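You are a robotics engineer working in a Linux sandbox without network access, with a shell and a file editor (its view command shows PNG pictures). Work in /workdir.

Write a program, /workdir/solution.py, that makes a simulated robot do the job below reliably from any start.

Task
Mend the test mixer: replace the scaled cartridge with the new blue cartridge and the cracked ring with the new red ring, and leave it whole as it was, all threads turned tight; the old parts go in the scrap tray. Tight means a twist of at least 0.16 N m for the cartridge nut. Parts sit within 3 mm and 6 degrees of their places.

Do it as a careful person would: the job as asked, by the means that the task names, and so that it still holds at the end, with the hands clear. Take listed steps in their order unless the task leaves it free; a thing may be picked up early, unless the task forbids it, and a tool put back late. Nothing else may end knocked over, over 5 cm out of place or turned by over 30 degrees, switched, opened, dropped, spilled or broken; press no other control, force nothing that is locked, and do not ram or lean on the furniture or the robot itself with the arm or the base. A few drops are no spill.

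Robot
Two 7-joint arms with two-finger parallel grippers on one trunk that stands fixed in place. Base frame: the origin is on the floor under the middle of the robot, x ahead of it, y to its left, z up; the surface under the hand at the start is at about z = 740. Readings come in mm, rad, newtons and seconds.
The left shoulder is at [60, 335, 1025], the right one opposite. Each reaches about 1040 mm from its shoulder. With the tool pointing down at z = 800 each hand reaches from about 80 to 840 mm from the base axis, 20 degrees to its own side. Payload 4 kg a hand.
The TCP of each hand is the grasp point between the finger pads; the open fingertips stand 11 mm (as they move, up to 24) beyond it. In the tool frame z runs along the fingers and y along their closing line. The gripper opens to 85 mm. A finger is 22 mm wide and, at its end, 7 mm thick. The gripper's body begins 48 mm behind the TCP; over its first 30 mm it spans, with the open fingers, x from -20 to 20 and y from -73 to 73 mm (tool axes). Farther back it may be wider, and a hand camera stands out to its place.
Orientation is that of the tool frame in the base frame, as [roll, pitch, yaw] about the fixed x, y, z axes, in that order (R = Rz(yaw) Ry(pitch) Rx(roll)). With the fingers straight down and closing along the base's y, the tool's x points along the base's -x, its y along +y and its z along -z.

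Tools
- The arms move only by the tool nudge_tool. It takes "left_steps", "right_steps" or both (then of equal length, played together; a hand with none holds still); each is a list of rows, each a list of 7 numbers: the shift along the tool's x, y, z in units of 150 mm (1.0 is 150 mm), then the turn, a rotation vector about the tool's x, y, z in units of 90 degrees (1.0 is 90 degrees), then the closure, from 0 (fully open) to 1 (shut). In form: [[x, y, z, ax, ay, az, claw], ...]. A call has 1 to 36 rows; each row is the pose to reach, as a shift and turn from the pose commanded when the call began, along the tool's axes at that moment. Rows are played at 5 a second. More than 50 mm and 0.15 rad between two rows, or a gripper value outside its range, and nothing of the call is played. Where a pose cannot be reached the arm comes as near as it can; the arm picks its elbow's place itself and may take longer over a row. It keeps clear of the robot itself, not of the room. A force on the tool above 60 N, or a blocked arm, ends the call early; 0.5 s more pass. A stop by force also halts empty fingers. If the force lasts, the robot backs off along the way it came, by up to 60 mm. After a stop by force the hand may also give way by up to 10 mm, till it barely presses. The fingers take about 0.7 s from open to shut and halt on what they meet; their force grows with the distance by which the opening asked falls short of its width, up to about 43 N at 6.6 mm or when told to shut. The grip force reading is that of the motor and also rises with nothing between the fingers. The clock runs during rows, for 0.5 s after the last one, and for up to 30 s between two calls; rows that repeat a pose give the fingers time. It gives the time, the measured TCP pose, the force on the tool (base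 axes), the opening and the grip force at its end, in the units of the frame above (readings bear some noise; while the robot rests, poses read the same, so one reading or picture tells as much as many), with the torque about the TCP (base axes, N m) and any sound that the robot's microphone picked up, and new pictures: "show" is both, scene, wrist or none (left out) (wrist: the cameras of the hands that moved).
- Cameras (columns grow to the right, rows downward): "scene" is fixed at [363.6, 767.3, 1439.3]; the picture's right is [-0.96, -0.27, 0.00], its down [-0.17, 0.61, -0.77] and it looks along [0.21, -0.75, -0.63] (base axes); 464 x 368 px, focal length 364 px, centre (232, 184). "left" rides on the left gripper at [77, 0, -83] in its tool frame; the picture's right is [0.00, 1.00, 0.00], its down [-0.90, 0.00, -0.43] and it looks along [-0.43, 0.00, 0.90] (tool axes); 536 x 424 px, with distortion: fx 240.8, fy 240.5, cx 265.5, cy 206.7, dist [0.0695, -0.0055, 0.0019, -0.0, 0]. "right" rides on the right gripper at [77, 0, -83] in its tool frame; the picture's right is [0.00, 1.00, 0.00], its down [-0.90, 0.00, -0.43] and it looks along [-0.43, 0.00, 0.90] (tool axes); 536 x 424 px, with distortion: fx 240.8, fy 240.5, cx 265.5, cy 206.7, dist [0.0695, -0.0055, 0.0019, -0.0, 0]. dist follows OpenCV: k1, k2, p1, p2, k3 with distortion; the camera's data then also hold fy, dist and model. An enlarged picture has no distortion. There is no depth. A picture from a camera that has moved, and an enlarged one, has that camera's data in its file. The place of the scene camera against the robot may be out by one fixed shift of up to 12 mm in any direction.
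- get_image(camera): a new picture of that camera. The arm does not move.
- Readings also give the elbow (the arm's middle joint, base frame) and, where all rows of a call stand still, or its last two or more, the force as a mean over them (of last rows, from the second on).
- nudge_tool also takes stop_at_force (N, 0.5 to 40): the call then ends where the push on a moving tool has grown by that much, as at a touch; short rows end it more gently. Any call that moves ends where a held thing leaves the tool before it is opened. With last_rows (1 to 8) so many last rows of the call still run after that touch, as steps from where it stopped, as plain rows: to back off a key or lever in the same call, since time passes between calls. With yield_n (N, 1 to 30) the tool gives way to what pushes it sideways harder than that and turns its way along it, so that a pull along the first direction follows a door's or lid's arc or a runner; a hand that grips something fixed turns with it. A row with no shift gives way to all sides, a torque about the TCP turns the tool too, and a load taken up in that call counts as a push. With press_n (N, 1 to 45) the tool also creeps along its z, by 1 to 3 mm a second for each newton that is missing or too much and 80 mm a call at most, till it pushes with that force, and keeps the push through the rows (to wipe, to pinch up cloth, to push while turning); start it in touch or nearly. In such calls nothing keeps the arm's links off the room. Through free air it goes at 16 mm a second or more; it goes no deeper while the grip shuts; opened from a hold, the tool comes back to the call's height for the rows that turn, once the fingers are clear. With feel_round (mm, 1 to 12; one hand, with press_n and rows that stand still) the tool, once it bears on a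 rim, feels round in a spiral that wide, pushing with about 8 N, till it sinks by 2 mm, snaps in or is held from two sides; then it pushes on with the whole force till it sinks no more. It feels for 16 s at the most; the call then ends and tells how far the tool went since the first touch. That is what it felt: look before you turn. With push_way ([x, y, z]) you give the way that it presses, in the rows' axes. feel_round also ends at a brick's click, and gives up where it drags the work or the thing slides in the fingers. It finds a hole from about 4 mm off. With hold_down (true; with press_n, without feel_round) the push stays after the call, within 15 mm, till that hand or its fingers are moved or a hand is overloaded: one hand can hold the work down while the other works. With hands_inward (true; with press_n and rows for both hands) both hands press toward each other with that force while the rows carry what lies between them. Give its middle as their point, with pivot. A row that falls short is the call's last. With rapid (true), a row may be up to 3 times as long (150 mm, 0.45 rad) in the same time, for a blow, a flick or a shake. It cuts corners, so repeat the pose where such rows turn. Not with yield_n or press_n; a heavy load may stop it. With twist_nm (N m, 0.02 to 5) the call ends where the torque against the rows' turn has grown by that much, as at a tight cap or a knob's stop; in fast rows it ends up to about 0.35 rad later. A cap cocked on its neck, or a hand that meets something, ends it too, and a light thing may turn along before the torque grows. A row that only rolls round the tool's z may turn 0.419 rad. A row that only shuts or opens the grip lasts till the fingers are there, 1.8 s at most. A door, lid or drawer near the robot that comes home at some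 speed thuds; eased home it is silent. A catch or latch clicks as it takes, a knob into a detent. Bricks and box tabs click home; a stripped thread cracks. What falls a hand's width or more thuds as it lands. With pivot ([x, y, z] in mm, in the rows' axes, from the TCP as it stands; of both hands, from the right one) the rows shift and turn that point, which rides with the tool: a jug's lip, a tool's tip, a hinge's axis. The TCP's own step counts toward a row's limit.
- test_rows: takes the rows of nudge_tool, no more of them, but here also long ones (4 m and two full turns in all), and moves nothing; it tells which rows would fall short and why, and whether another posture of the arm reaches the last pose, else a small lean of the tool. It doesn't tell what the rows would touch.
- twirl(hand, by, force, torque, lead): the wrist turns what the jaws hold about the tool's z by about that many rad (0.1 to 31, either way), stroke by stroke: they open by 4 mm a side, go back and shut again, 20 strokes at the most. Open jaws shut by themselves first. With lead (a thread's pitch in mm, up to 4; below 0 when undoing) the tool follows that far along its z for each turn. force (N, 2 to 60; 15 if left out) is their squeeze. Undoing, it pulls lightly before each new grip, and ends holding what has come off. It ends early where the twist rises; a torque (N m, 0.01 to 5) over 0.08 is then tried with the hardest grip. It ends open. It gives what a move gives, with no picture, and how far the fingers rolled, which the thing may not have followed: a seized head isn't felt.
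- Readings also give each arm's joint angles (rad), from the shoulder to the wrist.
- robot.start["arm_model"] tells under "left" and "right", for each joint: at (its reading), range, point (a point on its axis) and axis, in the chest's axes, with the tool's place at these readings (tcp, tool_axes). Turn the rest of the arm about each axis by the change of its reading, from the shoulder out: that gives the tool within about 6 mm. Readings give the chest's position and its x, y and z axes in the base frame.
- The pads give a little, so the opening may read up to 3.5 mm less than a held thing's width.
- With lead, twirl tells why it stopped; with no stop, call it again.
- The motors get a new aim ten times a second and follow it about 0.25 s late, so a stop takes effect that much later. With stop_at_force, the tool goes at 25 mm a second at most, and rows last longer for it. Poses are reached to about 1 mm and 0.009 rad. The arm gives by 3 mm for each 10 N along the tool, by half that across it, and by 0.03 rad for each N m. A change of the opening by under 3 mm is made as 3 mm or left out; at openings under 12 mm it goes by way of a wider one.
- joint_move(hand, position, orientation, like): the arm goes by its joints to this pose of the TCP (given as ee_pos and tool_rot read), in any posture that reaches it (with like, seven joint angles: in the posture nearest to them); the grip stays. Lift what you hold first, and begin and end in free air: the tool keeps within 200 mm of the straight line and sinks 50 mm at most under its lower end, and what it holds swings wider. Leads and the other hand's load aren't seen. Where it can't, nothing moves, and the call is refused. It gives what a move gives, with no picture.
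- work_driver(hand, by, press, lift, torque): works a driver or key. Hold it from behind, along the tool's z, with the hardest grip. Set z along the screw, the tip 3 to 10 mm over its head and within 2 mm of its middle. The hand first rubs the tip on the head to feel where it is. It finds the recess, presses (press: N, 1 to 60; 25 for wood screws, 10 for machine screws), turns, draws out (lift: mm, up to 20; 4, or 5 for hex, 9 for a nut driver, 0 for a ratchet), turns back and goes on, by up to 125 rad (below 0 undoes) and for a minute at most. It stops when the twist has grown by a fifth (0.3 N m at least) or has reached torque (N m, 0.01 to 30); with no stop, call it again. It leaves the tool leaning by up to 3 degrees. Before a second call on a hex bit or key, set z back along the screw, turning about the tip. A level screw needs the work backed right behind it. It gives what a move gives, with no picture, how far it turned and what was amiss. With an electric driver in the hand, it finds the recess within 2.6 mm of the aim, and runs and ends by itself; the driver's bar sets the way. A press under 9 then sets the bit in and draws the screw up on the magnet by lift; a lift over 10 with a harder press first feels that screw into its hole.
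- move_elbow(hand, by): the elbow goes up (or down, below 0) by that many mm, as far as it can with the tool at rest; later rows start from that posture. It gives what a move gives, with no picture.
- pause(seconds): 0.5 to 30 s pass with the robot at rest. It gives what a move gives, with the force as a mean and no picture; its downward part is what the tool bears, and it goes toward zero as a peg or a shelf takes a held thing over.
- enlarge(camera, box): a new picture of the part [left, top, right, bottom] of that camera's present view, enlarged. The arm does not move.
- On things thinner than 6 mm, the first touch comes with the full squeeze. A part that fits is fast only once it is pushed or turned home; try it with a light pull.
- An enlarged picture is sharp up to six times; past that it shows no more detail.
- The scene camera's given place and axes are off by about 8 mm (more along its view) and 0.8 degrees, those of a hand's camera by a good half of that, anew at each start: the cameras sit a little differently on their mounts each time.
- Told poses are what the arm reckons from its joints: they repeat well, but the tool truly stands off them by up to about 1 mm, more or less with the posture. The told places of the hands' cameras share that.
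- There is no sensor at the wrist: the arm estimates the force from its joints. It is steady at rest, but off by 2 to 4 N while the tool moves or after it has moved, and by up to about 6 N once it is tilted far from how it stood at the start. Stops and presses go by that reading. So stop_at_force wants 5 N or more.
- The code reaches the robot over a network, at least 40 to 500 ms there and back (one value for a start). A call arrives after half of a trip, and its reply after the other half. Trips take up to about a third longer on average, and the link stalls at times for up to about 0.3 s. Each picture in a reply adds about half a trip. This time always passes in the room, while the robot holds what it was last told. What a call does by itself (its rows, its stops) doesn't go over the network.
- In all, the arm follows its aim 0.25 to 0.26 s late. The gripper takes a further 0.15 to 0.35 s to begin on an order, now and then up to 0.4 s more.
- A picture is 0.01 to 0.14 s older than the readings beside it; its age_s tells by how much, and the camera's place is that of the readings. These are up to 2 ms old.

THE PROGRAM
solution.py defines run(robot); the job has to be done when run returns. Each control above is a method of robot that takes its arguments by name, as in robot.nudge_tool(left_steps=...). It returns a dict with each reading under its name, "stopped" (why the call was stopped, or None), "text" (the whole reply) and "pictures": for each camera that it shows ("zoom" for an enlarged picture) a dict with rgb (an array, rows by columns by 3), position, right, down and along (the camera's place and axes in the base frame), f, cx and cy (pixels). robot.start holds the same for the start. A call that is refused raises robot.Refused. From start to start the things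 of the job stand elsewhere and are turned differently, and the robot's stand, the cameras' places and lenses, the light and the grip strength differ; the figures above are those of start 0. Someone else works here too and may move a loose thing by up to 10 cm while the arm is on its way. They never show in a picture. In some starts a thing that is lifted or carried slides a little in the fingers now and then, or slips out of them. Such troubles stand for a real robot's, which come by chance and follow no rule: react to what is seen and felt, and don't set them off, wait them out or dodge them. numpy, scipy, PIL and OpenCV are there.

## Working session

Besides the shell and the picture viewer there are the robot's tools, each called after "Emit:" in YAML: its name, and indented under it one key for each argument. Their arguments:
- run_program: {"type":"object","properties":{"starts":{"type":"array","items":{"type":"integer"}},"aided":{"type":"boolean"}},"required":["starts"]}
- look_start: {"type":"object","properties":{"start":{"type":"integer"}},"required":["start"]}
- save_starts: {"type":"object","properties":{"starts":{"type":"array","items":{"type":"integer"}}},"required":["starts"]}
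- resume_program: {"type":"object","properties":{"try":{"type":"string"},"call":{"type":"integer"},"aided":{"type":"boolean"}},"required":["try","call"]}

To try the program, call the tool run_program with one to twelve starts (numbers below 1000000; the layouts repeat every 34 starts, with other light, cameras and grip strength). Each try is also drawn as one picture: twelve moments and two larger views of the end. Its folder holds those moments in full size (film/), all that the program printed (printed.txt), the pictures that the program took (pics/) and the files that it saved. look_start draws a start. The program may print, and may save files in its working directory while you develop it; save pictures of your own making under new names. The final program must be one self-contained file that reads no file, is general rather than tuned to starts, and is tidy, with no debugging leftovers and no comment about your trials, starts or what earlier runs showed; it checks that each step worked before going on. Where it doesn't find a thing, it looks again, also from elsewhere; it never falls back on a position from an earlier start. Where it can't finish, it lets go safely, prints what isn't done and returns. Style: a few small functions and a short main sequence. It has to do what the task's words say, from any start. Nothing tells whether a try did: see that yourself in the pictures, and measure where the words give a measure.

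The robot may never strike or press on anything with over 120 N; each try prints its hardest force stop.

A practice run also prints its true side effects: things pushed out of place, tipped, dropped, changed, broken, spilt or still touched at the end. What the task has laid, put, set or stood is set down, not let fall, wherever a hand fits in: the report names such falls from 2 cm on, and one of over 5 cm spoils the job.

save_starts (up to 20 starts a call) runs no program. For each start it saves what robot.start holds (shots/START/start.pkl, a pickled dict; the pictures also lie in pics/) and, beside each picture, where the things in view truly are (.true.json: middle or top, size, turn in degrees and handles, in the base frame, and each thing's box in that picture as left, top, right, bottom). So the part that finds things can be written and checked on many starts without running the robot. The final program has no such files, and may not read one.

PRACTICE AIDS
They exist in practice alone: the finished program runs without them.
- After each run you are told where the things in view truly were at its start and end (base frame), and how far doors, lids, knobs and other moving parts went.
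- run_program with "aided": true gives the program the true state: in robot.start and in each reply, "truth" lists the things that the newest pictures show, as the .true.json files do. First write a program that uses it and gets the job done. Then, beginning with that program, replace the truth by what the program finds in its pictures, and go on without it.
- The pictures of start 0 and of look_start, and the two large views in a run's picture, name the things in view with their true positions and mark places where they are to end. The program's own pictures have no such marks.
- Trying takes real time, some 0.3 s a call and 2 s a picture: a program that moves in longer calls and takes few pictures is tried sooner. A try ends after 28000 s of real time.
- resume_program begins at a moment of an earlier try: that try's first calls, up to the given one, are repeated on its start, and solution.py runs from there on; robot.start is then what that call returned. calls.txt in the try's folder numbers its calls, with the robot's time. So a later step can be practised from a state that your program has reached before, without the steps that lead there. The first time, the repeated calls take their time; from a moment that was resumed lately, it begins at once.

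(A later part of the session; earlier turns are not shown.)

```bash
cd /workdir; cat dev/p5_job.py
```

```text
# ---------------------------------------------------------------- finding things

VANTAGES = [(400, -200), (690, -200), (690, 200), (400, 200), (760, 0), (560, -450), (560, 450), (520, 0), (780, -380)]


def look_at(hand, thing, pose, margin=14):
    return hand.look(place(pose, UP * thing.height / 2), np.hypot(thing.radius, thing.height / 2) + margin)


def sight(hand, thing, guess, spread=STANDING, axes=np.eye(3)):
    """A close look at a thing: its pose near a guess, or None."""
    score, pose = recognise(look_at(hand, thing, guess), thing, [guess], spread, axes)
    return pose if score > 0.42 else None


def lever_pose(dots):
    R = yawed(heading(dots[1] - dots[0]) - np.pi / 2)
    return Pose(dots.mean(0) - R @ Lever.DOTS.mean(0), R)


def vantage(bench, spot):
    """Bring a hand's camera over a spot of the table; a hand that holds something does so itself."""
    hand = min(bench.hands, key=lambda h: (h.part is None, np.linalg.norm(h.shoulder[:2] - spot)))
    way = spot - hand.shoulder[:2]
    bench.travel(hand, hand.posed([*(spot + 30 * way / np.linalg.norm(way)), 1060], np.zeros(3), hand.favoured_roll - 0.3))
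    return hand


def find_lever(bench):
    """The rough pose of the lever on the mixer."""
    top = TABLE + Body.SHOULDER + bench.lever.seat + bench.lever.height
    for hand, x in itertools.product(bench.hands * 2, (560, 480)):
        bench.travel(hand, hand.posed([x, -120 * hand.sign, 1130], np.zeros(3), 0.4))
        for y in (0, -200 * hand.sign):
            for dots in hand.look(np.array([x + 80, y, top]), 150).dot_pairs(top):
                if sight(hand, bench.lever, lever_pose(dots), (3, 3, 10, 0.01, 0.01, 0.1)):
                    return lever_pose(dots)
    raise Trouble("the mixer is not to be seen")


def calibrate(bench, hand):
    """Work out the error of a camera's mount from views of the lever's dots all round; returns the dots."""
    dots, sightings = place(bench.lever.pose, Lever.DOTS), []
    across = np.cross(dots[0] - hand.shoulder, UP)
    for lean, roll, offset in [(0.15, 0.5, (0, 0, 75)), (0.3, 1.7, (30, 45, 110)), (0.15, 3.2, (20, -20, 75)),
                               (0.8, 3.0, (10, 30, 130)), (0.75, 1.6, (20, 0, 135)), (0.7, 0.5, (40, 0, 110))]:
        R = hand.posed(dots[0], lean * across / np.linalg.norm(across), roll).R
        bench.travel(hand, Pose(dots.mean(0) - R @ offset, R))
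        view = hand.look(dots.mean(0), 45)
        pairs = [pair for pair in view.dot_pairs(dots[0, 2]) if np.linalg.norm(pair - dots) < 55]
        sightings += [(view, view.project(pair)) for pair in pairs[:1]]
    if len(sightings) < 5:
        raise Trouble(f"the {hand.side} camera does not see the lever's dots")

    def misses(x):
        result = [x[:3] / 20, x[3:6] / 0.02]
        for view, pixels in sightings:
            d = place(invert(corrected(view.told, x[:6])), x[6:].reshape(2, 3))
            result.append((d[:, :2] - (pixels - view.centre) / view.f * d[:, 2:]).ravel())
        return np.concatenate(result)

    solved = least_squares(misses, np.r_[np.zeros(6), dots.ravel()], x_scale="jac", loss="soft_l1", f_scale=0.5)
    if np.median(np.abs(solved.fun)) > 0.5:
        raise Trouble(f"the views of the {hand.side} camera do not agree")
    hand.error = solved.x[:6]
    return solved.x[6:].reshape(2, 3)


def pick_out(bench, hand, view, thing):
    """Look closer wherever a view shows something like a thing; tells whether it was found."""
    spots, size = bench.floors(), 2 * round(thing.radius / CELL) + 1
    mask = view.mask(thing.colour) * (1 - view.mask("green"))
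    for solid in bench.solids(without=[thing]):
        cv2.fillConvexPoly(mask, cv2.convexHull(view.project(solid).astype(np.int32)), 0)
    coloured = cv2.blur(view.sample(mask, spots + thing.middle), (size, size)) > 0.35
    possible = (coloured & (distance_to(~view.shows(spots + thing.middle)) > min(thing.radius, 25))
                & (bench.ground < TABLE + 20) & (distance_to(bench.bare) < 110) & (spots[..., 0] < 920))
    places = likely_poses(view, thing, spots[possible])
    if thing.pose and thing is not bench.tray and apart(thing.pose, bench.body.pose) < 150:
        places.append([lifted(bench.body.pose, z) for z in np.linspace(thing.seat, thing.mouth, 3)])
    matches = [(0.0, None)]
    for guesses in places:
        close = look_at(hand, thing, guesses[0], 25)
        if thing is bench.lever:
            top = place(guesses[0], thing.middle)[2] + thing.height / 2
            guesses = [lever_pose(dots) for dots in close.dot_pairs(top)] or [guess for guess in guesses if slant(guess) > 1]
        matches.append(recognise(close, thing, guesses, (3, 3, 1.5, 0.005, 0.005, 0.12)))
    score, pose = max(matches, key=lambda option: option[0])
    if score > 0.48:
        thing.pose, thing.lost = pose, False
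    return score > 0.48


def search(bench, thing):
    """Look for a thing from above, first where it was last, then from all over the table."""
    last = (thing.pose or bench.body.pose).p[:2]
    for spot in [last] + sorted(np.array(VANTAGES, float), key=lambda spot: np.linalg.norm(spot - last)):
        hand = vantage(bench, np.clip(spot, [330, -600], [790, 600]))
        if pick_out(bench, hand, hand.look(), thing):
            return
    raise Trouble(f"the {thing.name} is not to be seen")


def survey(bench):
    """Find the mixer, set the cameras right, map the table, and find the tray and the new parts."""
    bench.set_mixer(find_lever(bench))
    bench.set_mixer(lever_pose(np.mean([calibrate(bench, hand) for hand in bench.hands], 0)))
    wanted = [bench.tray, bench.new_cartridge, bench.new_ring]
    for spot in np.array(VANTAGES[3::-1], float):
        hand = vantage(bench, spot)
        view = hand.look()
        bench.chart(view)
        wanted = [thing for thing in wanted if not pick_out(bench, hand, view, thing)]
    for thing in wanted:
        search(bench, thing)


# ---------------------------------------------------------------- handling parts

def hover(bench, hand, part, tool):
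    """Bring the open hand over a part."""
    hand.opening = min(2 * part.radius + PLAY, FULL_WIDTH)
    bench.travel(hand, lifted(tool, max(part.height + 25, 70) - part.tips))


def reach_for(bench, part, goals, hands):
    """Bring the open fingers round a part, wherever it turns out to be; returns the hand."""
    for _ in range(4):
        plan = bench.plan(part, goals, hands)
        if not plan:
            raise Trouble(f"no hand can take the {part.name} where it has to go")
        hand, expected = plan.hand, part.pose
        hover(bench, hand, part, plan.start)
        seen = sight(hand, part, expected)
        if not seen:
            part.lost = True
            search(bench, part)
            continue
        part.pose = seen
        if gap(seen, expected)[0] > 6 or seen.R[:, 2] @ expected.R[:, 2] < np.cos(0.08):
            continue
        tool = Pose(plan.start.p + place(seen, part.middle) - place(expected, part.middle), plan.start.R)
        hand.settle(lifted(tool, min(part.height - part.tips + 6, 40)))
        if not hand.feel(tool) or gap(hand.pose, tool)[0] < 3:
            return hand
    raise Trouble(f"the fingers do not get round the {part.name}")


def unscrew(hand, nut, axis):
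    """Undo the gripped nut, stroke by stroke, till a light pull brings it up."""
    start, turned = np.r_[axis[:2], hand.aim.p[2]], 0.0
    while turned < 2 * THREAD:
        turned -= hand.roll_to(2.8 * hand.sign)
        before = hand.pose.p[2]
        if turned > THREAD and not hand.feel(lifted(hand.aim, 16), 12) and hand.pose.p[2] > before + 8:
            return
        hand.set_opening(2 * nut.radius + 9)
        hand.glide(Pose(start + UP * min(PITCH * turned / (2 * np.pi), 5), hand.aim.R))
        hand.roll_to(-2.8 * hand.sign)
        hand.set_opening(0)
    raise Trouble("the cartridge nut does not come off")


def take(bench, part, goals, hands=None):
    """Grip a part so that it can go to one of some poses, and lift it free; returns the hand."""
    hand = reach_for(bench, part, goals, hands)
    hand.set_opening(0)
    if abs(hand.width - 2 * part.radius) > 3.5:
        raise Trouble(f"the fingers missed the {part.name}")
    p, R = compose(invert(hand.pose), part.pose)
    squared = turn(np.cross(R[:, 2], R[:, 2] * [1, 0, 1])) @ R  # the pads bring the part's axis between them
    free = hand.aim.p[2] + bench.rise(part, part.pose)
    if part is bench.nut and bench.on_mixer(part.pose):
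        unscrew(hand, part, bench.body.pose.p)
    hand.part, hand.grip = part, Pose(p * [1, 0, 1], squared)
    hand.glide(lifted(hand.aim, free - hand.aim.p[2]), 8)
    return hand


def bring_over(bench, hand, goals, height):
    """Carry the held part to a height over one of some poses, and see how it sits in the fingers.

    Returns that pose, and whether the part showed; hand.grip is brought up to date.
    """
    (cost, goal), = bench.stances(hand, hand.part, [hand.grip], goals, slack=6)
    if cost == np.inf:
        raise Trouble(f"the {hand.part.name} can't be brought to its place in this grip")
    bench.travel(hand, lifted(tool_for(goal, hand.grip), height))
    pinch = place(hand.grip, hand.part.middle)
    for swing in (0, 0.3, -0.3, 0.6, -0.6):
        R = turn([0, swing, 0])
        seen = sight(hand, hand.part, compose(hand.pose, compose(Pose(pinch - R @ pinch, R), hand.grip)), HELD, hand.pose.R)
        if seen:
            hand.grip = compose(invert(hand.pose), seen)
            break
    return goal, bool(seen)


def let_go(hand, part, expected):
    """Open the fingers, draw them up and see that a part is about where it should be."""
    hand.part, part.pose, part.lost = None, expected, True
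    hand.set_opening(2 * part.radius + 14)
    hand.glide(lifted(hand.aim, part.height - part.tips + 26), 15)
    seen = sight(hand, part, expected)
    if not seen:
        raise Trouble(f"the {part.name} is not where it was set")
    part.pose, part.lost = seen, False


def swing_down(hand, pose):
    """Lower the lever, which stands on its handle's tip, letting its hub turn between the pads; returns its pose."""
    tip, pinch = place(pose, Lever.TIP), place(hand.grip, hand.part.middle)
    start, tilt = hand.aim.R, hand.angles(hand.aim)[0]
    for share in np.linspace(0.18, 0.72, 4):
        swing, R = turn(-share * slant(pose) * pose.R[:, 1]), turn(-share * tilt) @ start
        hub = tip + swing @ (place(pose, hand.part.middle) - tip)
        hand.glide(Pose(hub - R @ pinch, R), 10)
    return hand.part.resting(np.r_[hub[:2], TABLE], yawed(heading(pose.R[:, 0])))


def set_down(bench, hand, goal):
    """Lower the held part till it rests at a pose, and let go."""
    tool = tool_for(goal, hand.grip)
    for _ in range(3):
        if not hand.feel(lifted(tool, -8)) or hand.pose.p[2] < tool.p[2] + 5:
            on_tip = hand.part is bench.lever and 0.5 < slant(goal) < 2
            return let_go(hand, hand.part, swing_down(hand, goal) if on_tip else goal)
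    bench.bare[np.linalg.norm(bench.grid - goal.p, axis=-1) < 50] = False
    raise Trouble(f"something is in the way under the {hand.part.name}")


def put_down(bench, hand, goals):
    set_down(bench, hand, bring_over(bench, hand, goals, 72)[0])


def move_to_table(bench, part):
    """Set a part on the bare table, as near to upright as one grip can bring it; tells whether a hand got at it."""
    for tilt in part.TILTS if slant(part.pose) > 0.5 else [0.0]:
        goals = [pose for hand in bench.hands for pose in bench.free_poses(hand, part, tilt)]
        if bench.plan(part, goals):
            put_down(bench, take(bench, part, goals), goals)
            return True
    return False


def lay_aside(bench, part):
    """Stand a part upright on the bare table; a loose one that is in the hands' way goes first."""
    for _ in range(4):
        near = [other for other in bench.placed(without=[part, bench.body, bench.tray])
                if apart(other.pose, part.pose) < 120 and not bench.on_mixer(other.pose) and not bench.in_tray(other)]
        if move_to_table(bench, part):
            if slant(part.pose) < 0.1:
                return
        elif not any(move_to_table(bench, other) for other in near):
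            break
    part.lost = True
    raise Trouble(f"the {part.name} can't be stood on the table")


def take_off(bench, part):
    if bench.on_mixer(part.pose) or slant(part.pose) > 0.1:
        lay_aside(bench, part)


def tray_poses(bench, part):
    """The poses for an old part in the tray, away from the other one."""
    spots = [Pose(place(bench.tray.pose, [x, 0, bench.tray.floor[0, 2]]), np.eye(3)) for x in (-25, 25)]
    other = bench.old_ring if part is bench.old_cartridge else bench.old_cartridge
    if bench.in_tray(other):
        spots = [max(spots, key=lambda spot: apart(spot, other.pose))]
    return [pose for spot in spots for pose in part.turns(spot)]


def scrap(bench, part):
    """Stand an old part in the tray."""
    tray = bench.tray
    if slant(part.pose) > 0.1 or not bench.plan(part, tray_poses(bench, part)):
        lay_aside(bench, part)
    hand = take(bench, part, tray_poses(bench, part))
    for _ in range(3):
        goal, _ = bring_over(bench, hand, tray_poses(bench, part), 60)
        before, contents = tray.pose, [old for old in (bench.old_ring, bench.old_cartridge) if bench.in_tray(old)]
        seen = sight(hand, tray, before)
        if seen and apart(seen, before) < 8:
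            return set_down(bench, hand, goal)
        search(bench, tray)
        for old in contents:
            old.pose = compose(tray.pose, compose(invert(before), old.pose))
    raise Trouble("the scrap tray does not stay in one place")


def push_home(hand, tool):
    """Lower the held part into its fit, feeling for it where it bears on a rim, and push it home."""
    part, hand.heard = hand.part, ""
    entry = part.mouth - part.seat
    if hand.feel(lifted(tool, entry + 3)) and hand.pose.p[2] > tool.p[2] + entry + 6:
        raise Trouble(f"the {part.name} meets something over the mixer")
    hand.settle(lifted(tool, entry + 3))
    hand.feel(lifted(tool, -3), 8)
    if hand.pose.p[2] > tool.p[2] + entry - 3:
        hand.press(max(part.push, 10), feel_round=4)
    if part.push:
        hand.press(part.push)


def press_on_top(hand, part):
    """Press a part that lies on its seat home with the fingertips."""
    hand.set_opening(26)
    tool = Pose(place(part.pose, UP * part.height) - fingertip(26) * hand.aim.R[:, 2], hand.aim.R)
    hand.settle(lifted(tool, 12))
    hand.feel(lifted(tool, -5))
    hand.press(38)
    hand.glide(lifted(hand.aim, 30))


def tighten(hand, seat):
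    """Turn the held nut, which lies on its thread, till a fresh try turns it no further."""
    nut, hand.part = hand.part, None
    nut.pose = compose(hand.pose, hand.grip)
    hand.set_opening(2 * nut.radius + 8)
    level = nut.pose.p[2] + nut.tips + fingertip(2 * nut.radius)
    hand.settle(hand.posed(np.r_[seat.p[:2], level], np.zeros(3), hand.angles(hand.pose)[1]))
    rolls = []
    for _ in range(5):
        rolls.append(hand.twirl(by=28.0, force=25, lead=PITCH, torque=TIGHT))
        if "torque asked" in hand.stopped and rolls[-1] < 0.6:
            break
    if "torque asked" not in hand.stopped or sum(rolls) < 12:
        raise Trouble("the cartridge nut does not screw down tight")


def fit(bench, part, below):
    """Fit a part to the mixer, on top of another, and see that it sits right."""
    take_off(bench, part)
    if not bench.plan(part, part.turns(bench.seat_of(part))):
        lay_aside(bench, part)
    plan = bench.plan(part, part.turns(bench.seat_of(part)))
    if not plan:
        raise Trouble(f"no hand can take the {part.name} to the mixer")
    hand, height = plan.hand, part.clear - part.seat
    hand.opening = FULL_WIDTH
    bench.travel(hand, lifted(plan.end, height + 25 - part.tips))
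    base = sight(hand, below, bench.seat_of(below), (2.5, 2.5, 1.5, 0.003, 0.003, 0))
    if not base or gap(base, bench.seat_of(below))[0] > 5:
        raise Trouble(f"the {below.name} does not show where it should be")
    seats = part.turns(Pose(base.p + UP * (part.seat - below.seat), bench.body.pose.R))
    seat, showed = bring_over(bench, take(bench, part, seats, [hand]), seats, height)
    if not showed:
        raise Trouble(f"the {part.name} does not sit in the fingers as it should")
    hand.settle(lifted(tool_for(seat, hand.grip), height))
    push_home(hand, tool_for(seat, hand.grip))
    if part is bench.nut:
        tighten(hand, seat)
    let_go(hand, part, seat)
    shift, angle = gap(part.pose, seat)
    if shift > 3 or slant(part.pose) > 0.07 or (part is bench.lever and angle > 0.08):
        raise Trouble(f"the {part.name} does not sit right")
    if part in (bench.shroud, bench.lever) and "snap" not in hand.heard:
        press_on_top(hand, part)
        if "snap" not in hand.heard:
            raise Trouble(f"the {part.name} does not snap home")


def check_tray(bench):
    """See that both old parts are still in the tray."""
    for thing in (bench.tray, bench.old_ring, bench.old_cartridge):
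        search(bench, thing)
        if thing is not bench.tray and not bench.in_tray(thing):
            scrap(bench, thing)


# ---------------------------------------------------------------- the job

def empty_hands(bench):
    """Let go of a part that sits in its fit, set any other on the table, and open a hand that is shut."""
    for hand in bench.hands:
        part = hand.part
        pose = part and compose(hand.pose, hand.grip)
        if part and bench.on_mixer(pose) and pose.p[2] < bench.body.pose.p[2] + part.mouth:
            let_go(hand, part, pose)
        elif part:
            hand.glide(lifted(hand.aim, bench.rise(part, pose)), 8)
            put_down(bench, hand, [goal for tilt in part.TILTS for goal in bench.free_poses(hand, part, tilt)])
        elif hand.opening == 0:
            hand.set_opening(hand.width + 12)


def start_step(bench, step, *things):
    """Begin a step with empty hands, and with its things found."""
    empty_hands(bench)
    for thing in things:
        if thing.lost:
            search(bench, thing)
    step(bench, *things)


def withdraw(bench, hand):
    """Leave a hand open and clear; what it still holds is first lowered till it rests."""
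    if hand.part:
        hand.feel(lifted(hand.aim, TABLE - hand.aim.p[2]))
        hand.part = None
    hand.set_opening(max(hand.width + 14, hand.opening))
    hand.glide(lifted(hand.aim, max(0, 1020 - hand.pose.p[2])))


def attempt(robot, bench, action, *arguments):
    """Do something, starting over with the hands turned otherwise where it goes wrong; tells whether it got done."""
    for roll in ROLLS:
        for hand in bench.hands:
            hand.favoured_roll = roll
        try:
            action(bench, *arguments)
            return True
        except (Trouble, robot.Refused) as trouble:
            print(f"Trouble: {trouble}.")
    return False


def run(robot):
    bench = Bench(robot)
    steps = [("find everything", survey),
             ("take the lever off", take_off, bench.lever),
             ("take the shroud off", take_off, bench.shroud),
             ("put the cracked ring in the tray", scrap, bench.old_ring),
             ("take the nut off", take_off, bench.nut),
             ("put the scaled cartridge in the tray", scrap, bench.old_cartridge),
             ("fit the blue cartridge", fit, bench.new_cartridge, bench.body),
             ("screw the nut tight", fit, bench.nut, bench.new_cartridge),
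             ("fit the red ring", fit, bench.new_ring, bench.nut),
             ("fit the shroud", fit, bench.shroud, bench.nut),
             ("fit the lever", fit, bench.lever, bench.shroud),
             ("see that the old parts are in the tray", check_tray)]
    while steps and attempt(robot, bench, start_step, *steps[0][1:]):
        steps.pop(0)
    attempt(robot, bench, empty_hands)
    for hand in bench.hands:
        attempt(robot, bench, withdraw, hand)
    print("Not done: " + "; ".join(step[0] for step in steps) if steps else "The mixer is mended.")
```

```bash
cd /workdir; cat dev/harness.py; cat dev/x3.py; ls runs | tail -20; ls runs/020* | head -40
```

```text
# ================================================================ dev harness
import pickle, time, traceback, sys
np.set_printoptions(suppress=True, precision=2, linewidth=220)
LOG = {"f": None, "truth": {}, "clock": 0.0, "n": 0, "views": [], "calls": 0}
NAMES = {"lever": "mixer lever", "shroud": "tap shroud"}

def log(*a):
    print(f"[{LOG['calls']:3d} {LOG['clock']:6.1f}]", *a, file=LOG["f"], flush=True)

def true_foot(name):
    t = LOG["truth"].get(NAMES.get(name, name))
    if not t: return None
    c = np.array(t["centre"], float)
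    if name == "lever":
        a = np.radians(t["yaw"] - 90); c[:2] -= 34.5 * np.array([np.cos(a), np.sin(a)])
    return np.r_[c[:2], t["foot_top_z"][0], t["tilt"], t["yaw"]]

class Proxy:
    def __init__(s, robot):
        s._r, s.start, s.Refused = robot, robot.start, robot.Refused
        s._note(robot.start)
    def _note(s, r):
        for t in r.get("truth") or []:
            if "centre" in t: LOG["truth"][t["name"]] = t
        LOG["clock"] = r.get("clock", LOG["clock"])
    def __getattr__(s, name):
        def call(**kw):
            r = getattr(s._r, name)(**kw); LOG["calls"] += 1
            s._note(r)
            if name != "enlarge":
                side = kw.get("hand") or ("left" if "left_steps" in kw else "right")
                rows = kw.get(side + "_steps")
                opts = {k: v for k, v in kw.items() if not k.endswith("steps") and k not in ("push_way", "hand")}
                g = lambda k: np.array(r[f"{side}_{k}"])
                log("   ", name[:5], side[0], len(rows) if rows else "", opts or "", "p", g("ee_pos"), "F", g("wrist_force"), "Tz %.2f" % g("ft_torque")[2], "w", g("gripper_width"), "j", np.round(g("joint angles"), 1), ("STOP " + r["stopped"][:100]) if r["stopped"] else "")
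                extra = [l for l in r["text"].split("\n") if not any(l.startswith(x) for x in ("left_", "right_", "clock", "chest", "truth", "left joints", "right joints"))]
                if name == "twirl" or "feel_round" in kw or "sound" in r["text"] or "heard" in r["text"]: log("      TEXT", " | ".join(extra)[:300], "KEY" if "heard" in r else "")
            return r
        return call

def traced(name, before=None):
    f = globals()[name]
    def g(*a, **k):
        log(name, *[getattr(x, "name", getattr(x, "side", "")) for x in a if hasattr(x, "name") or hasattr(x, "side")])
        return f(*a, **k)
    globals()[name] = g
for _n in ("survey", "calibrate", "search", "lay_aside", "scrap", "fit", "take", "bring_over", "set_down", "push_home", "let_go", "tighten", "unscrew", "swing_down", "press_on_top", "pick_out", "check_tray"):
    if _n in globals(): traced(_n)

_look = Hand.look
def _look2(self, *a):
    v = _look(self, *a); LOG["n"] += 1; v.n = LOG["n"]; v.side = self.side
    LOG["views"].append(dict(n=v.n, side=self.side, png=cv2.imencode(".png", np.clip(v.rgb / self.gains + .5, 0, 255).astype(np.uint8))[1], gains=self.gains, f=v.f, centre=v.centre,
        told=tuple(v.told), error=self.error.copy(), tool=tuple(v.tool), width=v.width, load=v.load.name if v.load else None, grip=tuple(v.grip) if v.grip else None,
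        truth=dict(LOG["truth"]), fits=[], clock=LOG["clock"]))
    return v
Hand.look = _look2

_match, _recognise = match, recognise
def match(view, part, guess, spread, axes):
    s, p = _match(view, part, guess, spread, axes)
    view.scores = getattr(view, "scores", []) + [(s, p, guess, spread)]
    return s, p
def recognise(view, part, guesses, spread=STANDING, axes=np.eye(3)):
    view.scores = []; t0 = time.process_time()
    s, p = _recognise(view, part, guesses, spread, axes)
    if p is None: log("  see", view.n, part.name, "nothing", len(guesses)); return s, p
    _, _, g, sp = [m for m in view.scores if m[1] is p][0]
    t = true_foot(part.name)
    log("  see", view.n, view.side[0], part.name, "ASKEW" if sp is ASKEW else "", "score %.2f" % s, "(" + " ".join("%.2f" % m[0] for m in view.scores) + ")", "p", p.p, "axis", p.R[:, 2], "yaw %.1f" % np.degrees(heading(p.R[:, 0])), "moved", p.p - g.p,
        *(("ERR", (p.p if t[3] < 3 else place(p, UP * part.height / 2)) - (t[:3] if t[3] < 3 else np.array(LOG["truth"][NAMES.get(part.name, part.name)]["centre"])), "true tilt/yaw", t[3:]) if t is not None else ()), "%.1fs" % (time.process_time() - t0))
    LOG["views"][view.n - 1]["fits"].append(dict(name=part.name, ok=s > 0.42, score=s, pose=tuple(p), guess=tuple(g), spread=spread, axes=axes, true=t))
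    return s, p

_plan = Bench.plan
def _plan2(self, part, *a):
    t0 = time.process_time(); p = _plan(self, part, *a)
    if not p: log("  plan", part.name, "NONE"); return p
    log("  plan", part.name, p.hand.side, "lean %.2f" % np.arctan2(-p.grip.R[0, 2], -p.grip.R[2, 2]), "rolls %.2f %.2f" % (p.hand.angles(p.start)[1], p.hand.angles(p.end)[1]), p.start.p, p.end.p, "%.1fs" % (time.process_time() - t0))
    return p
Bench.plan = _plan2
_init = Bench.__init__
def _init2(self, robot):
    _init(self, robot); LOG["bench"] = self
Bench.__init__ = _init2
_tinit = Trouble.__init__
def _tinit2(self, *a):
    _tinit(self, *a); log("TROUBLE", *a)
Trouble.__init__ = _tinit2

_run = run
def run(robot):
    LOG["f"] = open("log.txt", "w"); t0 = time.time()
    try:
        _run(Proxy(robot))
    except Exception:
        traceback.print_exc(file=LOG["f"]); print(traceback.format_exc()[-700:])
    b = LOG["bench"]
    log("END errors", *[np.r_[h.error[:3], np.degrees(h.error[3:])] for h in b.hands], "body", b.body.pose and b.body.pose.p, "real %.0f s" % (time.time() - t0), "pics", LOG["n"])
    pickle.dump(LOG["views"], open("views.pkl", "wb"))
    h = np.clip((b.heights() - TABLE), 0, 255).astype(np.uint8)
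    cv2.imwrite("map.png", np.dstack([h, b.bare * 90 + h // 2, (~b.seen) * 120 + h // 2]).astype(np.uint8)[::-1, ::-1])


def toss(bench, part, rng):
    """let the part go as a slip would: shortly after it is lifted clear"""
    goals = [pose for hand in bench.hands for pose in bench.free_poses(hand, part, 0)]
    on = bench.on_mixer(part.pose)
    hand = take(bench, part, goals)
    b = bench.body.pose.p
    if on:
        (cost, goal), = bench.stances(hand, part, [hand.grip], goals)
        way = (goal.p - b) * [1, 1, 0]; way /= np.linalg.norm(way)
        hand.glide(lifted(hand.aim, 8))
    else:
        way = (b - part.pose.p) * [1, 1, 0]; way /= np.linalg.norm(way)
        hand.glide(lifted(hand.aim, 110))
    n = int(rng.integers(0, 3))
    rows = [[*(hand.aim.R.T @ (way * 30 * (k + 1)) / 150).tolist(), 0, 0, 0, 1.0 if k < n else 0.0] for k in range(n + 4)]
    if not on: rows = rows[:3] + [rows[2][:6] + [0.0]] * 3
    hand.opening = 85
    hand.read(hand.robot.nudge_tool(**{hand.side + "_steps": rows}))
    hand.set_opening(85) if not hand.part else None
    log("TOSSED", part.name)
    try: hand.lose()
    except Trouble: pass
    hand.robot.pause(seconds=1)

def _run(robot):
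    bench = Bench(robot)
    seed = int(abs(robot.start["left_ee_pos"][0]) * 10); rng = np.random.default_rng(seed)
    attempt(robot, bench, survey)
    def trial(part):
        try:
            toss(bench, part, rng)
        except Trouble:
            pass
        t0 = LOG["clock"]
        ok = attempt(robot, bench, start_step, take_off, part)
        t = true_foot(part.name)
        print(part.name, "OK" if ok else "FAILED", "%.0fs" % (LOG["clock"] - t0), t, "err %.1f" % np.linalg.norm(t[:3] - part.pose.p))
        return ok
    if not trial(bench.lever): return
    trial(bench.new_cartridge)
    if not trial(bench.shroud): return
    if not trial(bench.old_ring): return
    log("UNWIND TEST"); bench.hands[0].unwind()
019_start10
019_start11
019_start17
019_start18
019_start4
019_start5
019_start6
019_start9
020_start1
020_start10
020_start19
020_start2
020_start22
020_start23
020_start24
020_start25
020_start26
020_start3
020_start6
020_start7
runs/020_start1:
calls.txt
film
film.png
log.txt
map.png
pics
printed.txt
solution.py
views.pkl

runs/020_start10:
calls.txt
film
film.png
log.txt
map.png
pics
printed.txt
solution.py
views.pkl

runs/020_start19:
calls.txt
film
film.png
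log.txt
map.png
pics
printed.txt
solution.py
views.pkl

runs/020_start2:
calls.txt
film
film.png
log.txt
map.png
pics
```

```bash
cd /workdir; cat runs/020_start2/printed.txt; grep -v "nudge" runs/020_start2/log.txt | tail -60 | cut -c1-260
```

```text
lever OK 85s [ 429.01 -146.02  740.      0.     10.  ] err 0.2
blue cartridge OK 94s [359. 160. 740.   0. -11.] err 1.0
Trouble: the left arm fell short.
Trouble: the left arm fell short.
Trouble: the left arm fell short.
Trouble: the left arm fell short.
shroud FAILED 54s [ 459.   54.  831.    9. -112.] err 314.2
[ 88  181.0]   plan blue cartridge right lean -0.00 rolls 0.64 0.45 [726.22 -96.15 780.41] [420.    0.  779.2] 0.3s
[ 91  186.9]   see 40 blue cartridge nothing 1
[ 91  186.9] search blue cartridge
[ 93  190.2] pick_out right right blue cartridge
[ 94  190.2]   see 42 r blue cartridge  score 0.73 (0.74 0.73 0.00 0.00 0.00 0.00) p [ 790.9  -105.06  741.68] axis [-0. -0.  1.] yaw -0.6 moved [ 0.9  -0.06  1.68] ERR [-0.1   0.94  1.68] true tilt/yaw [ 0. 32.] 1.4s
[ 94  190.2]   plan blue cartridge right lean 0.16 rolls 0.32 0.45 [ 788.25 -105.12  782.33] [417.58  -0.74 780.66] 0.3s
[ 96  195.1]   see 43 r blue cartridge  score 0.75 (0.75 0.75) p [ 789.96 -106.12  741.79] axis [-0.01 -0.    1.  ] yaw -1.9 moved [-0.94 -1.05  0.11] ERR [-1.04 -0.12  1.79] true tilt/yaw [ 0. 32.] 0.6s
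[103  210.8] TOSSED blue cartridge
[103  210.8] TROUBLE the blue cartridge slipped out of the fingers
[104  212.6]     pause r  {'seconds': 1} p [735.6 -32.  932.8] F [ 0.1 -0.8 -0.9] Tz -0.07 w 85.2 j [ 0.3  1.1 -0.5  0.6  0.6  1.4  2.5] 
[104  212.6] search blue cartridge
[106  214.3] pick_out right right blue cartridge
[107  214.3]   see 45 r blue cartridge  score 0.65 (0.66 0.65 0.27 0.22 0.67 0.65) p [752.19 -34.57 760.12] axis [ 0.92 -0.39  0.01] yaw -7.3 moved [2.56 8.15 2.62] ERR [-0.53  1.23  2.35] true tilt/yaw [90. 67.] 1.3s
[108  214.3]   see 46 blue cartridge nothing 3
[108  214.3] lay_aside blue cartridge
[108  214.3]   plan blue cartridge NONE
[108  214.3]   plan blue cartridge right lean -1.57 rolls 3.93 0.70 [767.51 -45.62 775.88] [419.99  -0.   773.7 ] 0.4s
[108  214.3] take blue cartridge
[108  214.3]   plan blue cartridge right lean -1.57 rolls 3.93 0.70 [767.51 -45.62 775.88] [419.99  -0.   773.7 ] 0.5s
[112  228.5]   see 47 r blue cartridge  score 0.64 (0.65 0.64) p [752.99 -36.43 760.4 ] axis [ 0.92 -0.39 -0.  ] yaw 98.1 moved [ 0.8  -1.86  0.28] ERR [ 0.28 -0.6   2.35] true tilt/yaw [90. 67.] 0.6s
[116  239.3] bring_over right
[121  251.9]   see 48 r blue cartridge  score 0.70 (0.69 0.70) p [438.54  -0.97 829.31] axis [-1.   -0.05 -0.01] yaw 23.4 moved [ 0.01 -1.12 -0.99] ERR [ 0.63 -0.65  1.98] true tilt/yaw [ 90. -87.] 0.6s
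[121  251.9] set_down right
[122  259.6] let_go right blue cartridge
[125  263.5]   see 49 r blue cartridge  score 0.61 (0.54 0.61) p [438.73   0.53 760.21] axis [-1.   -0.05 -0.01] yaw -2.3 moved [ 0.25 -0.4   2.71] ERR [0.82 0.85 2.04] true tilt/yaw [ 90. -87.] 0.5s
[125  263.5]   plan blue cartridge left lean -0.75 rolls 0.82 2.05 [408.36  -0.97 771.1 ] [360.23 171.04 770.35] 0.6s
[125  263.5] take blue cartridge
[125  263.5]   plan blue cartridge left lean -0.75 rolls 0.82 2.05 [408.36  -0.97 771.1 ] [360.23 171.04 770.35] 0.7s
[128  277.0]   see 50 l blue cartridge  score 0.71 (0.72 0.71) p [438.51  -0.48 758.82] axis [-1.   -0.05 -0.  ] yaw 11.9 moved [-0.22 -1.01 -1.4 ] ERR [ 0.61 -0.3   0.73] true tilt/yaw [ 90. -87.] 0.6s
[133  288.2] bring_over left
[137  295.3]   see 51 l blue cartridge  score 0.77 (0.77 0.77) p [360.62 158.49 810.52] axis [-0.01  0.01  1.  ] yaw -91.6 moved [ 0.45 -1.73 -1.16] ERR [ 1.62 -0.51 -0.48] true tilt/yaw [  1. -10.] 0.5s
[137  295.3] set_down left
[138  303.1] let_go left blue cartridge
[141  306.8]   see 52 l blue cartridge  score 0.75 (0.75 0.75) p [359.7  160.19 740.71] axis [0. 0. 1.] yaw -91.9 moved [-0.3   0.19  0.71] ERR [0.7  0.19 0.71] true tilt/yaw [  0. -11.] 0.6s
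[141  306.8] take shroud
[141  306.8]   plan shroud left lean 0.08 rolls 0.69 0.52 [679.47  50.32 892.28] [479.6  159.95 780.01] 0.3s
[143  322.4]     joint l  {'position': [330.0, 430.0, 1080.0], 'orientation': [-3.141592653589793, 0.0, -2.1032690310805338], 'like': [-0.173, 0.164, -0.592, 1.491, 0.091, 1.515, 2.723]} p [ 330.1  429.6 1079.7] F [ 0.6 -0.5 -0.4] Tz -0.01 w 76.3 j [-0.5 -0.1 
[145  326.3]   see 53 l shroud  score 0.63 (0.63 0.63) p [679.74  50.11 851.92] axis [ 0. -0.  1.] yaw 178.0 moved [-0.11 -0.32 -0.35] ERR [-0.26  0.11 -0.08] true tilt/yaw [  0. -90.] 0.6s
[150  338.6]       TEXT heard: pop KEY
[152  342.3]       TEXT heard: thud, thud KEY
[152  342.3] TOSSED shroud
[152  342.3] TROUBLE the shroud slipped out of the fingers
[153  344.1]     pause r  {'seconds': 1} p [ 331.6 -430.5 1079.8] F [ 0.8 -1.   0.9] Tz -0.10 w 49.6 j [-1.4 -0.  -1.   1.8 -0.   1.4  2.5] 
[153  344.1] search shroud
[155  345.6] pick_out left left shroud
[156  345.6]   see 55 l shroud  score 0.67 (0.45 0.38 0.67 0.67 0.34 0.31) p [727.56 203.73 767.88] axis [-1. -0.  0.] yaw 90.6 moved [ 0.51  1.23 -0.12] ERR [-1.43  1.6  -0.12] true tilt/yaw [90. 90.] 1.4s
[157  345.6]   see 56 l shroud ASKEW score 0.31 (0.32 0.30 0.35 0.27 0.37 0.30) p [675.69  75.64 804.55] axis [-0.    1.    0.03] yaw 170.8 moved [-8.16 -0.65 16.28] ERR [ -27.4  -100.37   37.3 ] true tilt/yaw [90. 90.] 1.0s
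[158  345.6]   see 57 l shroud ASKEW score 0.46 (0.37 0.28 0.52 0.28 0.27 0.40) p [696.35 125.96 781.4 ] axis [ 0.   -1.   -0.04] yaw 16.3 moved [ 6.35  1.41 -6.86] ERR [  -6.6  -102.03   12.45] true tilt/yaw [90. 90.] 1.0s
[159  345.6]   see 58 l shroud  score 0.11 (0.00 0.00 0.00 0.00 0.00 0.11) p [683.81  50.99 890.25] axis [-0. -0.  1.] yaw -177.1 moved [ 3.95  0.56 -0.02] ERR [ -19.21 -151.02  148.25] true tilt/yaw [90. 90.] 1.5s
[159  345.6] lay_aside shroud
[159  345.6]   plan shroud left lean 0.75 rolls 3.24 0.35 [693.37 201.22 776.57] [451.46  22.84 774.21] 0.6s
[159  345.6] take shroud
[159  345.6]   plan shroud left lean 0.75 rolls 3.24 0.35 [693.37 201.22 776.57] [451.46  22.84 774.21] 0.6s
[163  364.6]   see 59 l shroud  score 0.58 (0.60 0.58) p [728.56 202.73 768.03] axis [-1.   -0.01 -0.  ] yaw 41.2 moved [ 1.   -0.99  0.14] ERR [-0.44  0.43 -0.02] true tilt/yaw [90. 90.] 0.5s
[168  379.7] bring_over left
[172  392.1] TROUBLE the left arm fell short
[174  393.9] TROUBLE the left arm fell short
[176  395.8] TROUBLE the left arm fell short
[178  397.6] TROUBLE the left arm fell short
[178  397.6] END errors [ 1.87 -4.62 -6.5  -0.36  0.38  0.14] [1.94 2.13 0.17 0.16 0.08 0.56] body [679.86  50.43 852.27] real 787 s pics 59
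```

```bash
cd /workdir; for s in 1 3 7 10 19 22 23 24 26 6; do echo == $s; tail -3 runs/020_start$s/log.txt | cut -c1-220; done
```

```text
== 1
[207  452.4]     nudge r 2  p [ 331.  -429.3 1081.3] F [ 2.5  0.  -1.3] Tz -0.13 w 69.9 j [ 0.  -0.1  0.3  1.8  0.   1.4  2.4] 
[208  455.2]     joint r  {'position': [330.0, -430.0, 1080.0], 'orientation': [3.141592653589793, 0.0, 2.1032690310805338], 'like': [-0.325, 0.307, -0.986, 1.405, 0.255, 1.562, 2.501]} p [ 330.  -430.5 1080.3] F [ 2.3 -
[208  455.2] END errors [ 3.61 -0.65  2.39  0.05  0.08  0.09] [-1.41 -1.24  0.79  0.44  0.04  0.09] body [629.62   0.05 852.31] real 834 s pics 60
== 3
[208  486.5]     nudge r 2  p [ 572.6 -268.3 1080.2] F [ 1.3  2.4 -0.1] Tz -0.04 w 84.7 j [ 2.7 -0.9  1.6  1.1  0.9  1.9  2.2] 
[209  490.8]     joint r  {'position': [330.0, -430.0, 1080.0], 'orientation': [3.141592653589793, 0.0, 2.1032690310805338], 'like': [2.072, -0.606, 1.382, 1.56, 0.597, 1.688, 2.491]} p [ 330.  -429.8 1080.1] F [ 1.4  0.
[209  490.8] END errors [ 0.34  5.28 12.18  0.1  -0.2   0.33] [-1.57  2.25 -8.7   0.17  0.06  0.05] body [ 630.11 -149.84  851.55] real 970 s pics 73
== 7
[116  198.9]   plan shroud NONE
[116  198.9] TROUBLE the shroud can't be stood on the table
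[116  198.9] END errors [ 0.75  0.98 -1.98 -0.07  0.05 -0.09] [-1.05 -0.8   1.43  0.07  0.31 -0.1 ] body [ 629.66 -100.2   852.34] real 448 s pics 62
== 10
[160  300.2]   see 72 r shroud ASKEW score 0.51 (0.57 0.40 0.24 0.24 0.26 0.24) p [ 913.57 -177.04  764.82] axis [-0.1  -0.99  0.08] yaw -95.3 moved [ 1.07 -1.59 -3.18] ERR [484.07 691.16 738.93] true tilt/yaw [ 90. 124.
[160  300.2] TROUBLE the fingers do not get round the shroud
[160  300.2] END errors [ 1.94  0.52  8.45  0.02  0.13 -0.03] [-0.32 -2.26  1.67 -0.06 -0.01  0.43] body [629.7  -49.7  852.05] real 628 s pics 72
== 19
[408  681.3]   see 202 cracked ring nothing 3
[408  681.3] TROUBLE the cracked ring is not to be seen
[408  681.3] END errors [-2.68  2.18  0.56 -0.12  0.04 -0.03] [-1.31  2.92  4.46 -0.17 -0.34  0.03] body [680.23 -50.16 851.77] real 1393 s pics 202
== 22
[342  631.5]   see 151 cracked ring nothing 3
[342  631.5] TROUBLE the cracked ring is not to be seen
[342  631.5] END errors [ 0.54 -1.95  7.52 -0.21  0.18  0.02] [-2.66  0.11  2.19 -0.41  0.1   0.68] body [ 680.29 -100.42  851.41] real 1181 s pics 151
== 23
[198  477.6]     nudge r 2  p [ 619.1 -250.2 1079.9] F [-3.7 -1.  -0.7] Tz -0.03 w 85.1 j [ 0.3  0.6  0.3  0.8 -0.2  1.7  2.8] 
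[199  483.0]     joint r  {'position': [330.0, -430.0, 1080.0], 'orientation': [3.141592653589793, 0.0, 2.1032690310805338], 'like': [-0.737, 0.396, -1.452, 1.576, 0.391, 1.517, 2.414]} p [ 329.3 -430.1 1079.9] F [-1.2  
[199  483.0] END errors [-5.    7.34 -0.95 -0.04 -0.15 -0.61] [ 4.3  -3.78  5.99 -0.13  0.11 -0.29] body [679.71 -98.89 850.79] real 846 s pics 66
== 24
[147  290.5]     nudge r 7 {'stop_at_force': 7.0} p [ 456.5 -177.2  789.6] F [-3.1  2.4  2. ] Tz 0.00 w 54.8 j [0.9 0.7 0.5 2.1 0.2 0.3 1.8] STOP stopped in row 3 (right hand): the force on the tool changed by as much as
[147  290.5] TROUBLE something is in the way under the shroud
[147  290.5] END errors [-0.07  0.14 -1.15  0.13 -0.12  0.3 ] [-1.69 -6.07  0.85  0.24 -0.05  0.14] body [ 679.95 -100.25  851.57] real 595 s pics 53
== 26
[165  403.1]     nudge r 2  p [ 491.4 -107.5 1079.6] F [-1.   1.  -1.8] Tz -0.02 w 85.1 j [-0.1  0.8 -1.4  1.2  0.8  1.7  2.2] 
[166  407.0]     joint r  {'position': [330.0, -430.0, 1080.0], 'orientation': [3.141592653589793, 0.0, 2.1032690310805338], 'like': [-0.389, 0.222, -0.899, 1.511, 0.173, 1.491, 2.63]} p [ 330.1 -430.1 1079.7] F [-1.   0
[166  407.0] END errors [-3.21  0.12  8.53  0.01 -0.21  0.31] [ 1.52 -3.72  1.45 -0.1  -0.29 -0.01] body [630.63 -49.53 851.99] real 733 s pics 58
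== 6
[167  400.6]     nudge r 2  p [ 600.3 -180.4 1080.5] F [-0.3  0.  -0.1] Tz 0.01 w 85.1 j [-0.   0.7 -0.7  0.8  0.4  1.7  2.5] 
[168  404.0]     joint r  {'position': [330.0, -430.0, 1080.0], 'orientation': [3.141592653589793, 0.0, 2.1032690310805338], 'like': [-0.305, 0.271, -0.913, 1.393, 0.213, 1.58, 2.555]} p [ 329.7 -430.3 1080.2] F [ 0.1  0
[168  404.0] END errors [-0.95 -2.52  2.9  -0.15  0.03  0.09] [ 2.67 -0.37  1.82  0.34  0.25  0.11] body [629.93 -50.26 851.37] real 772 s pics 52
```

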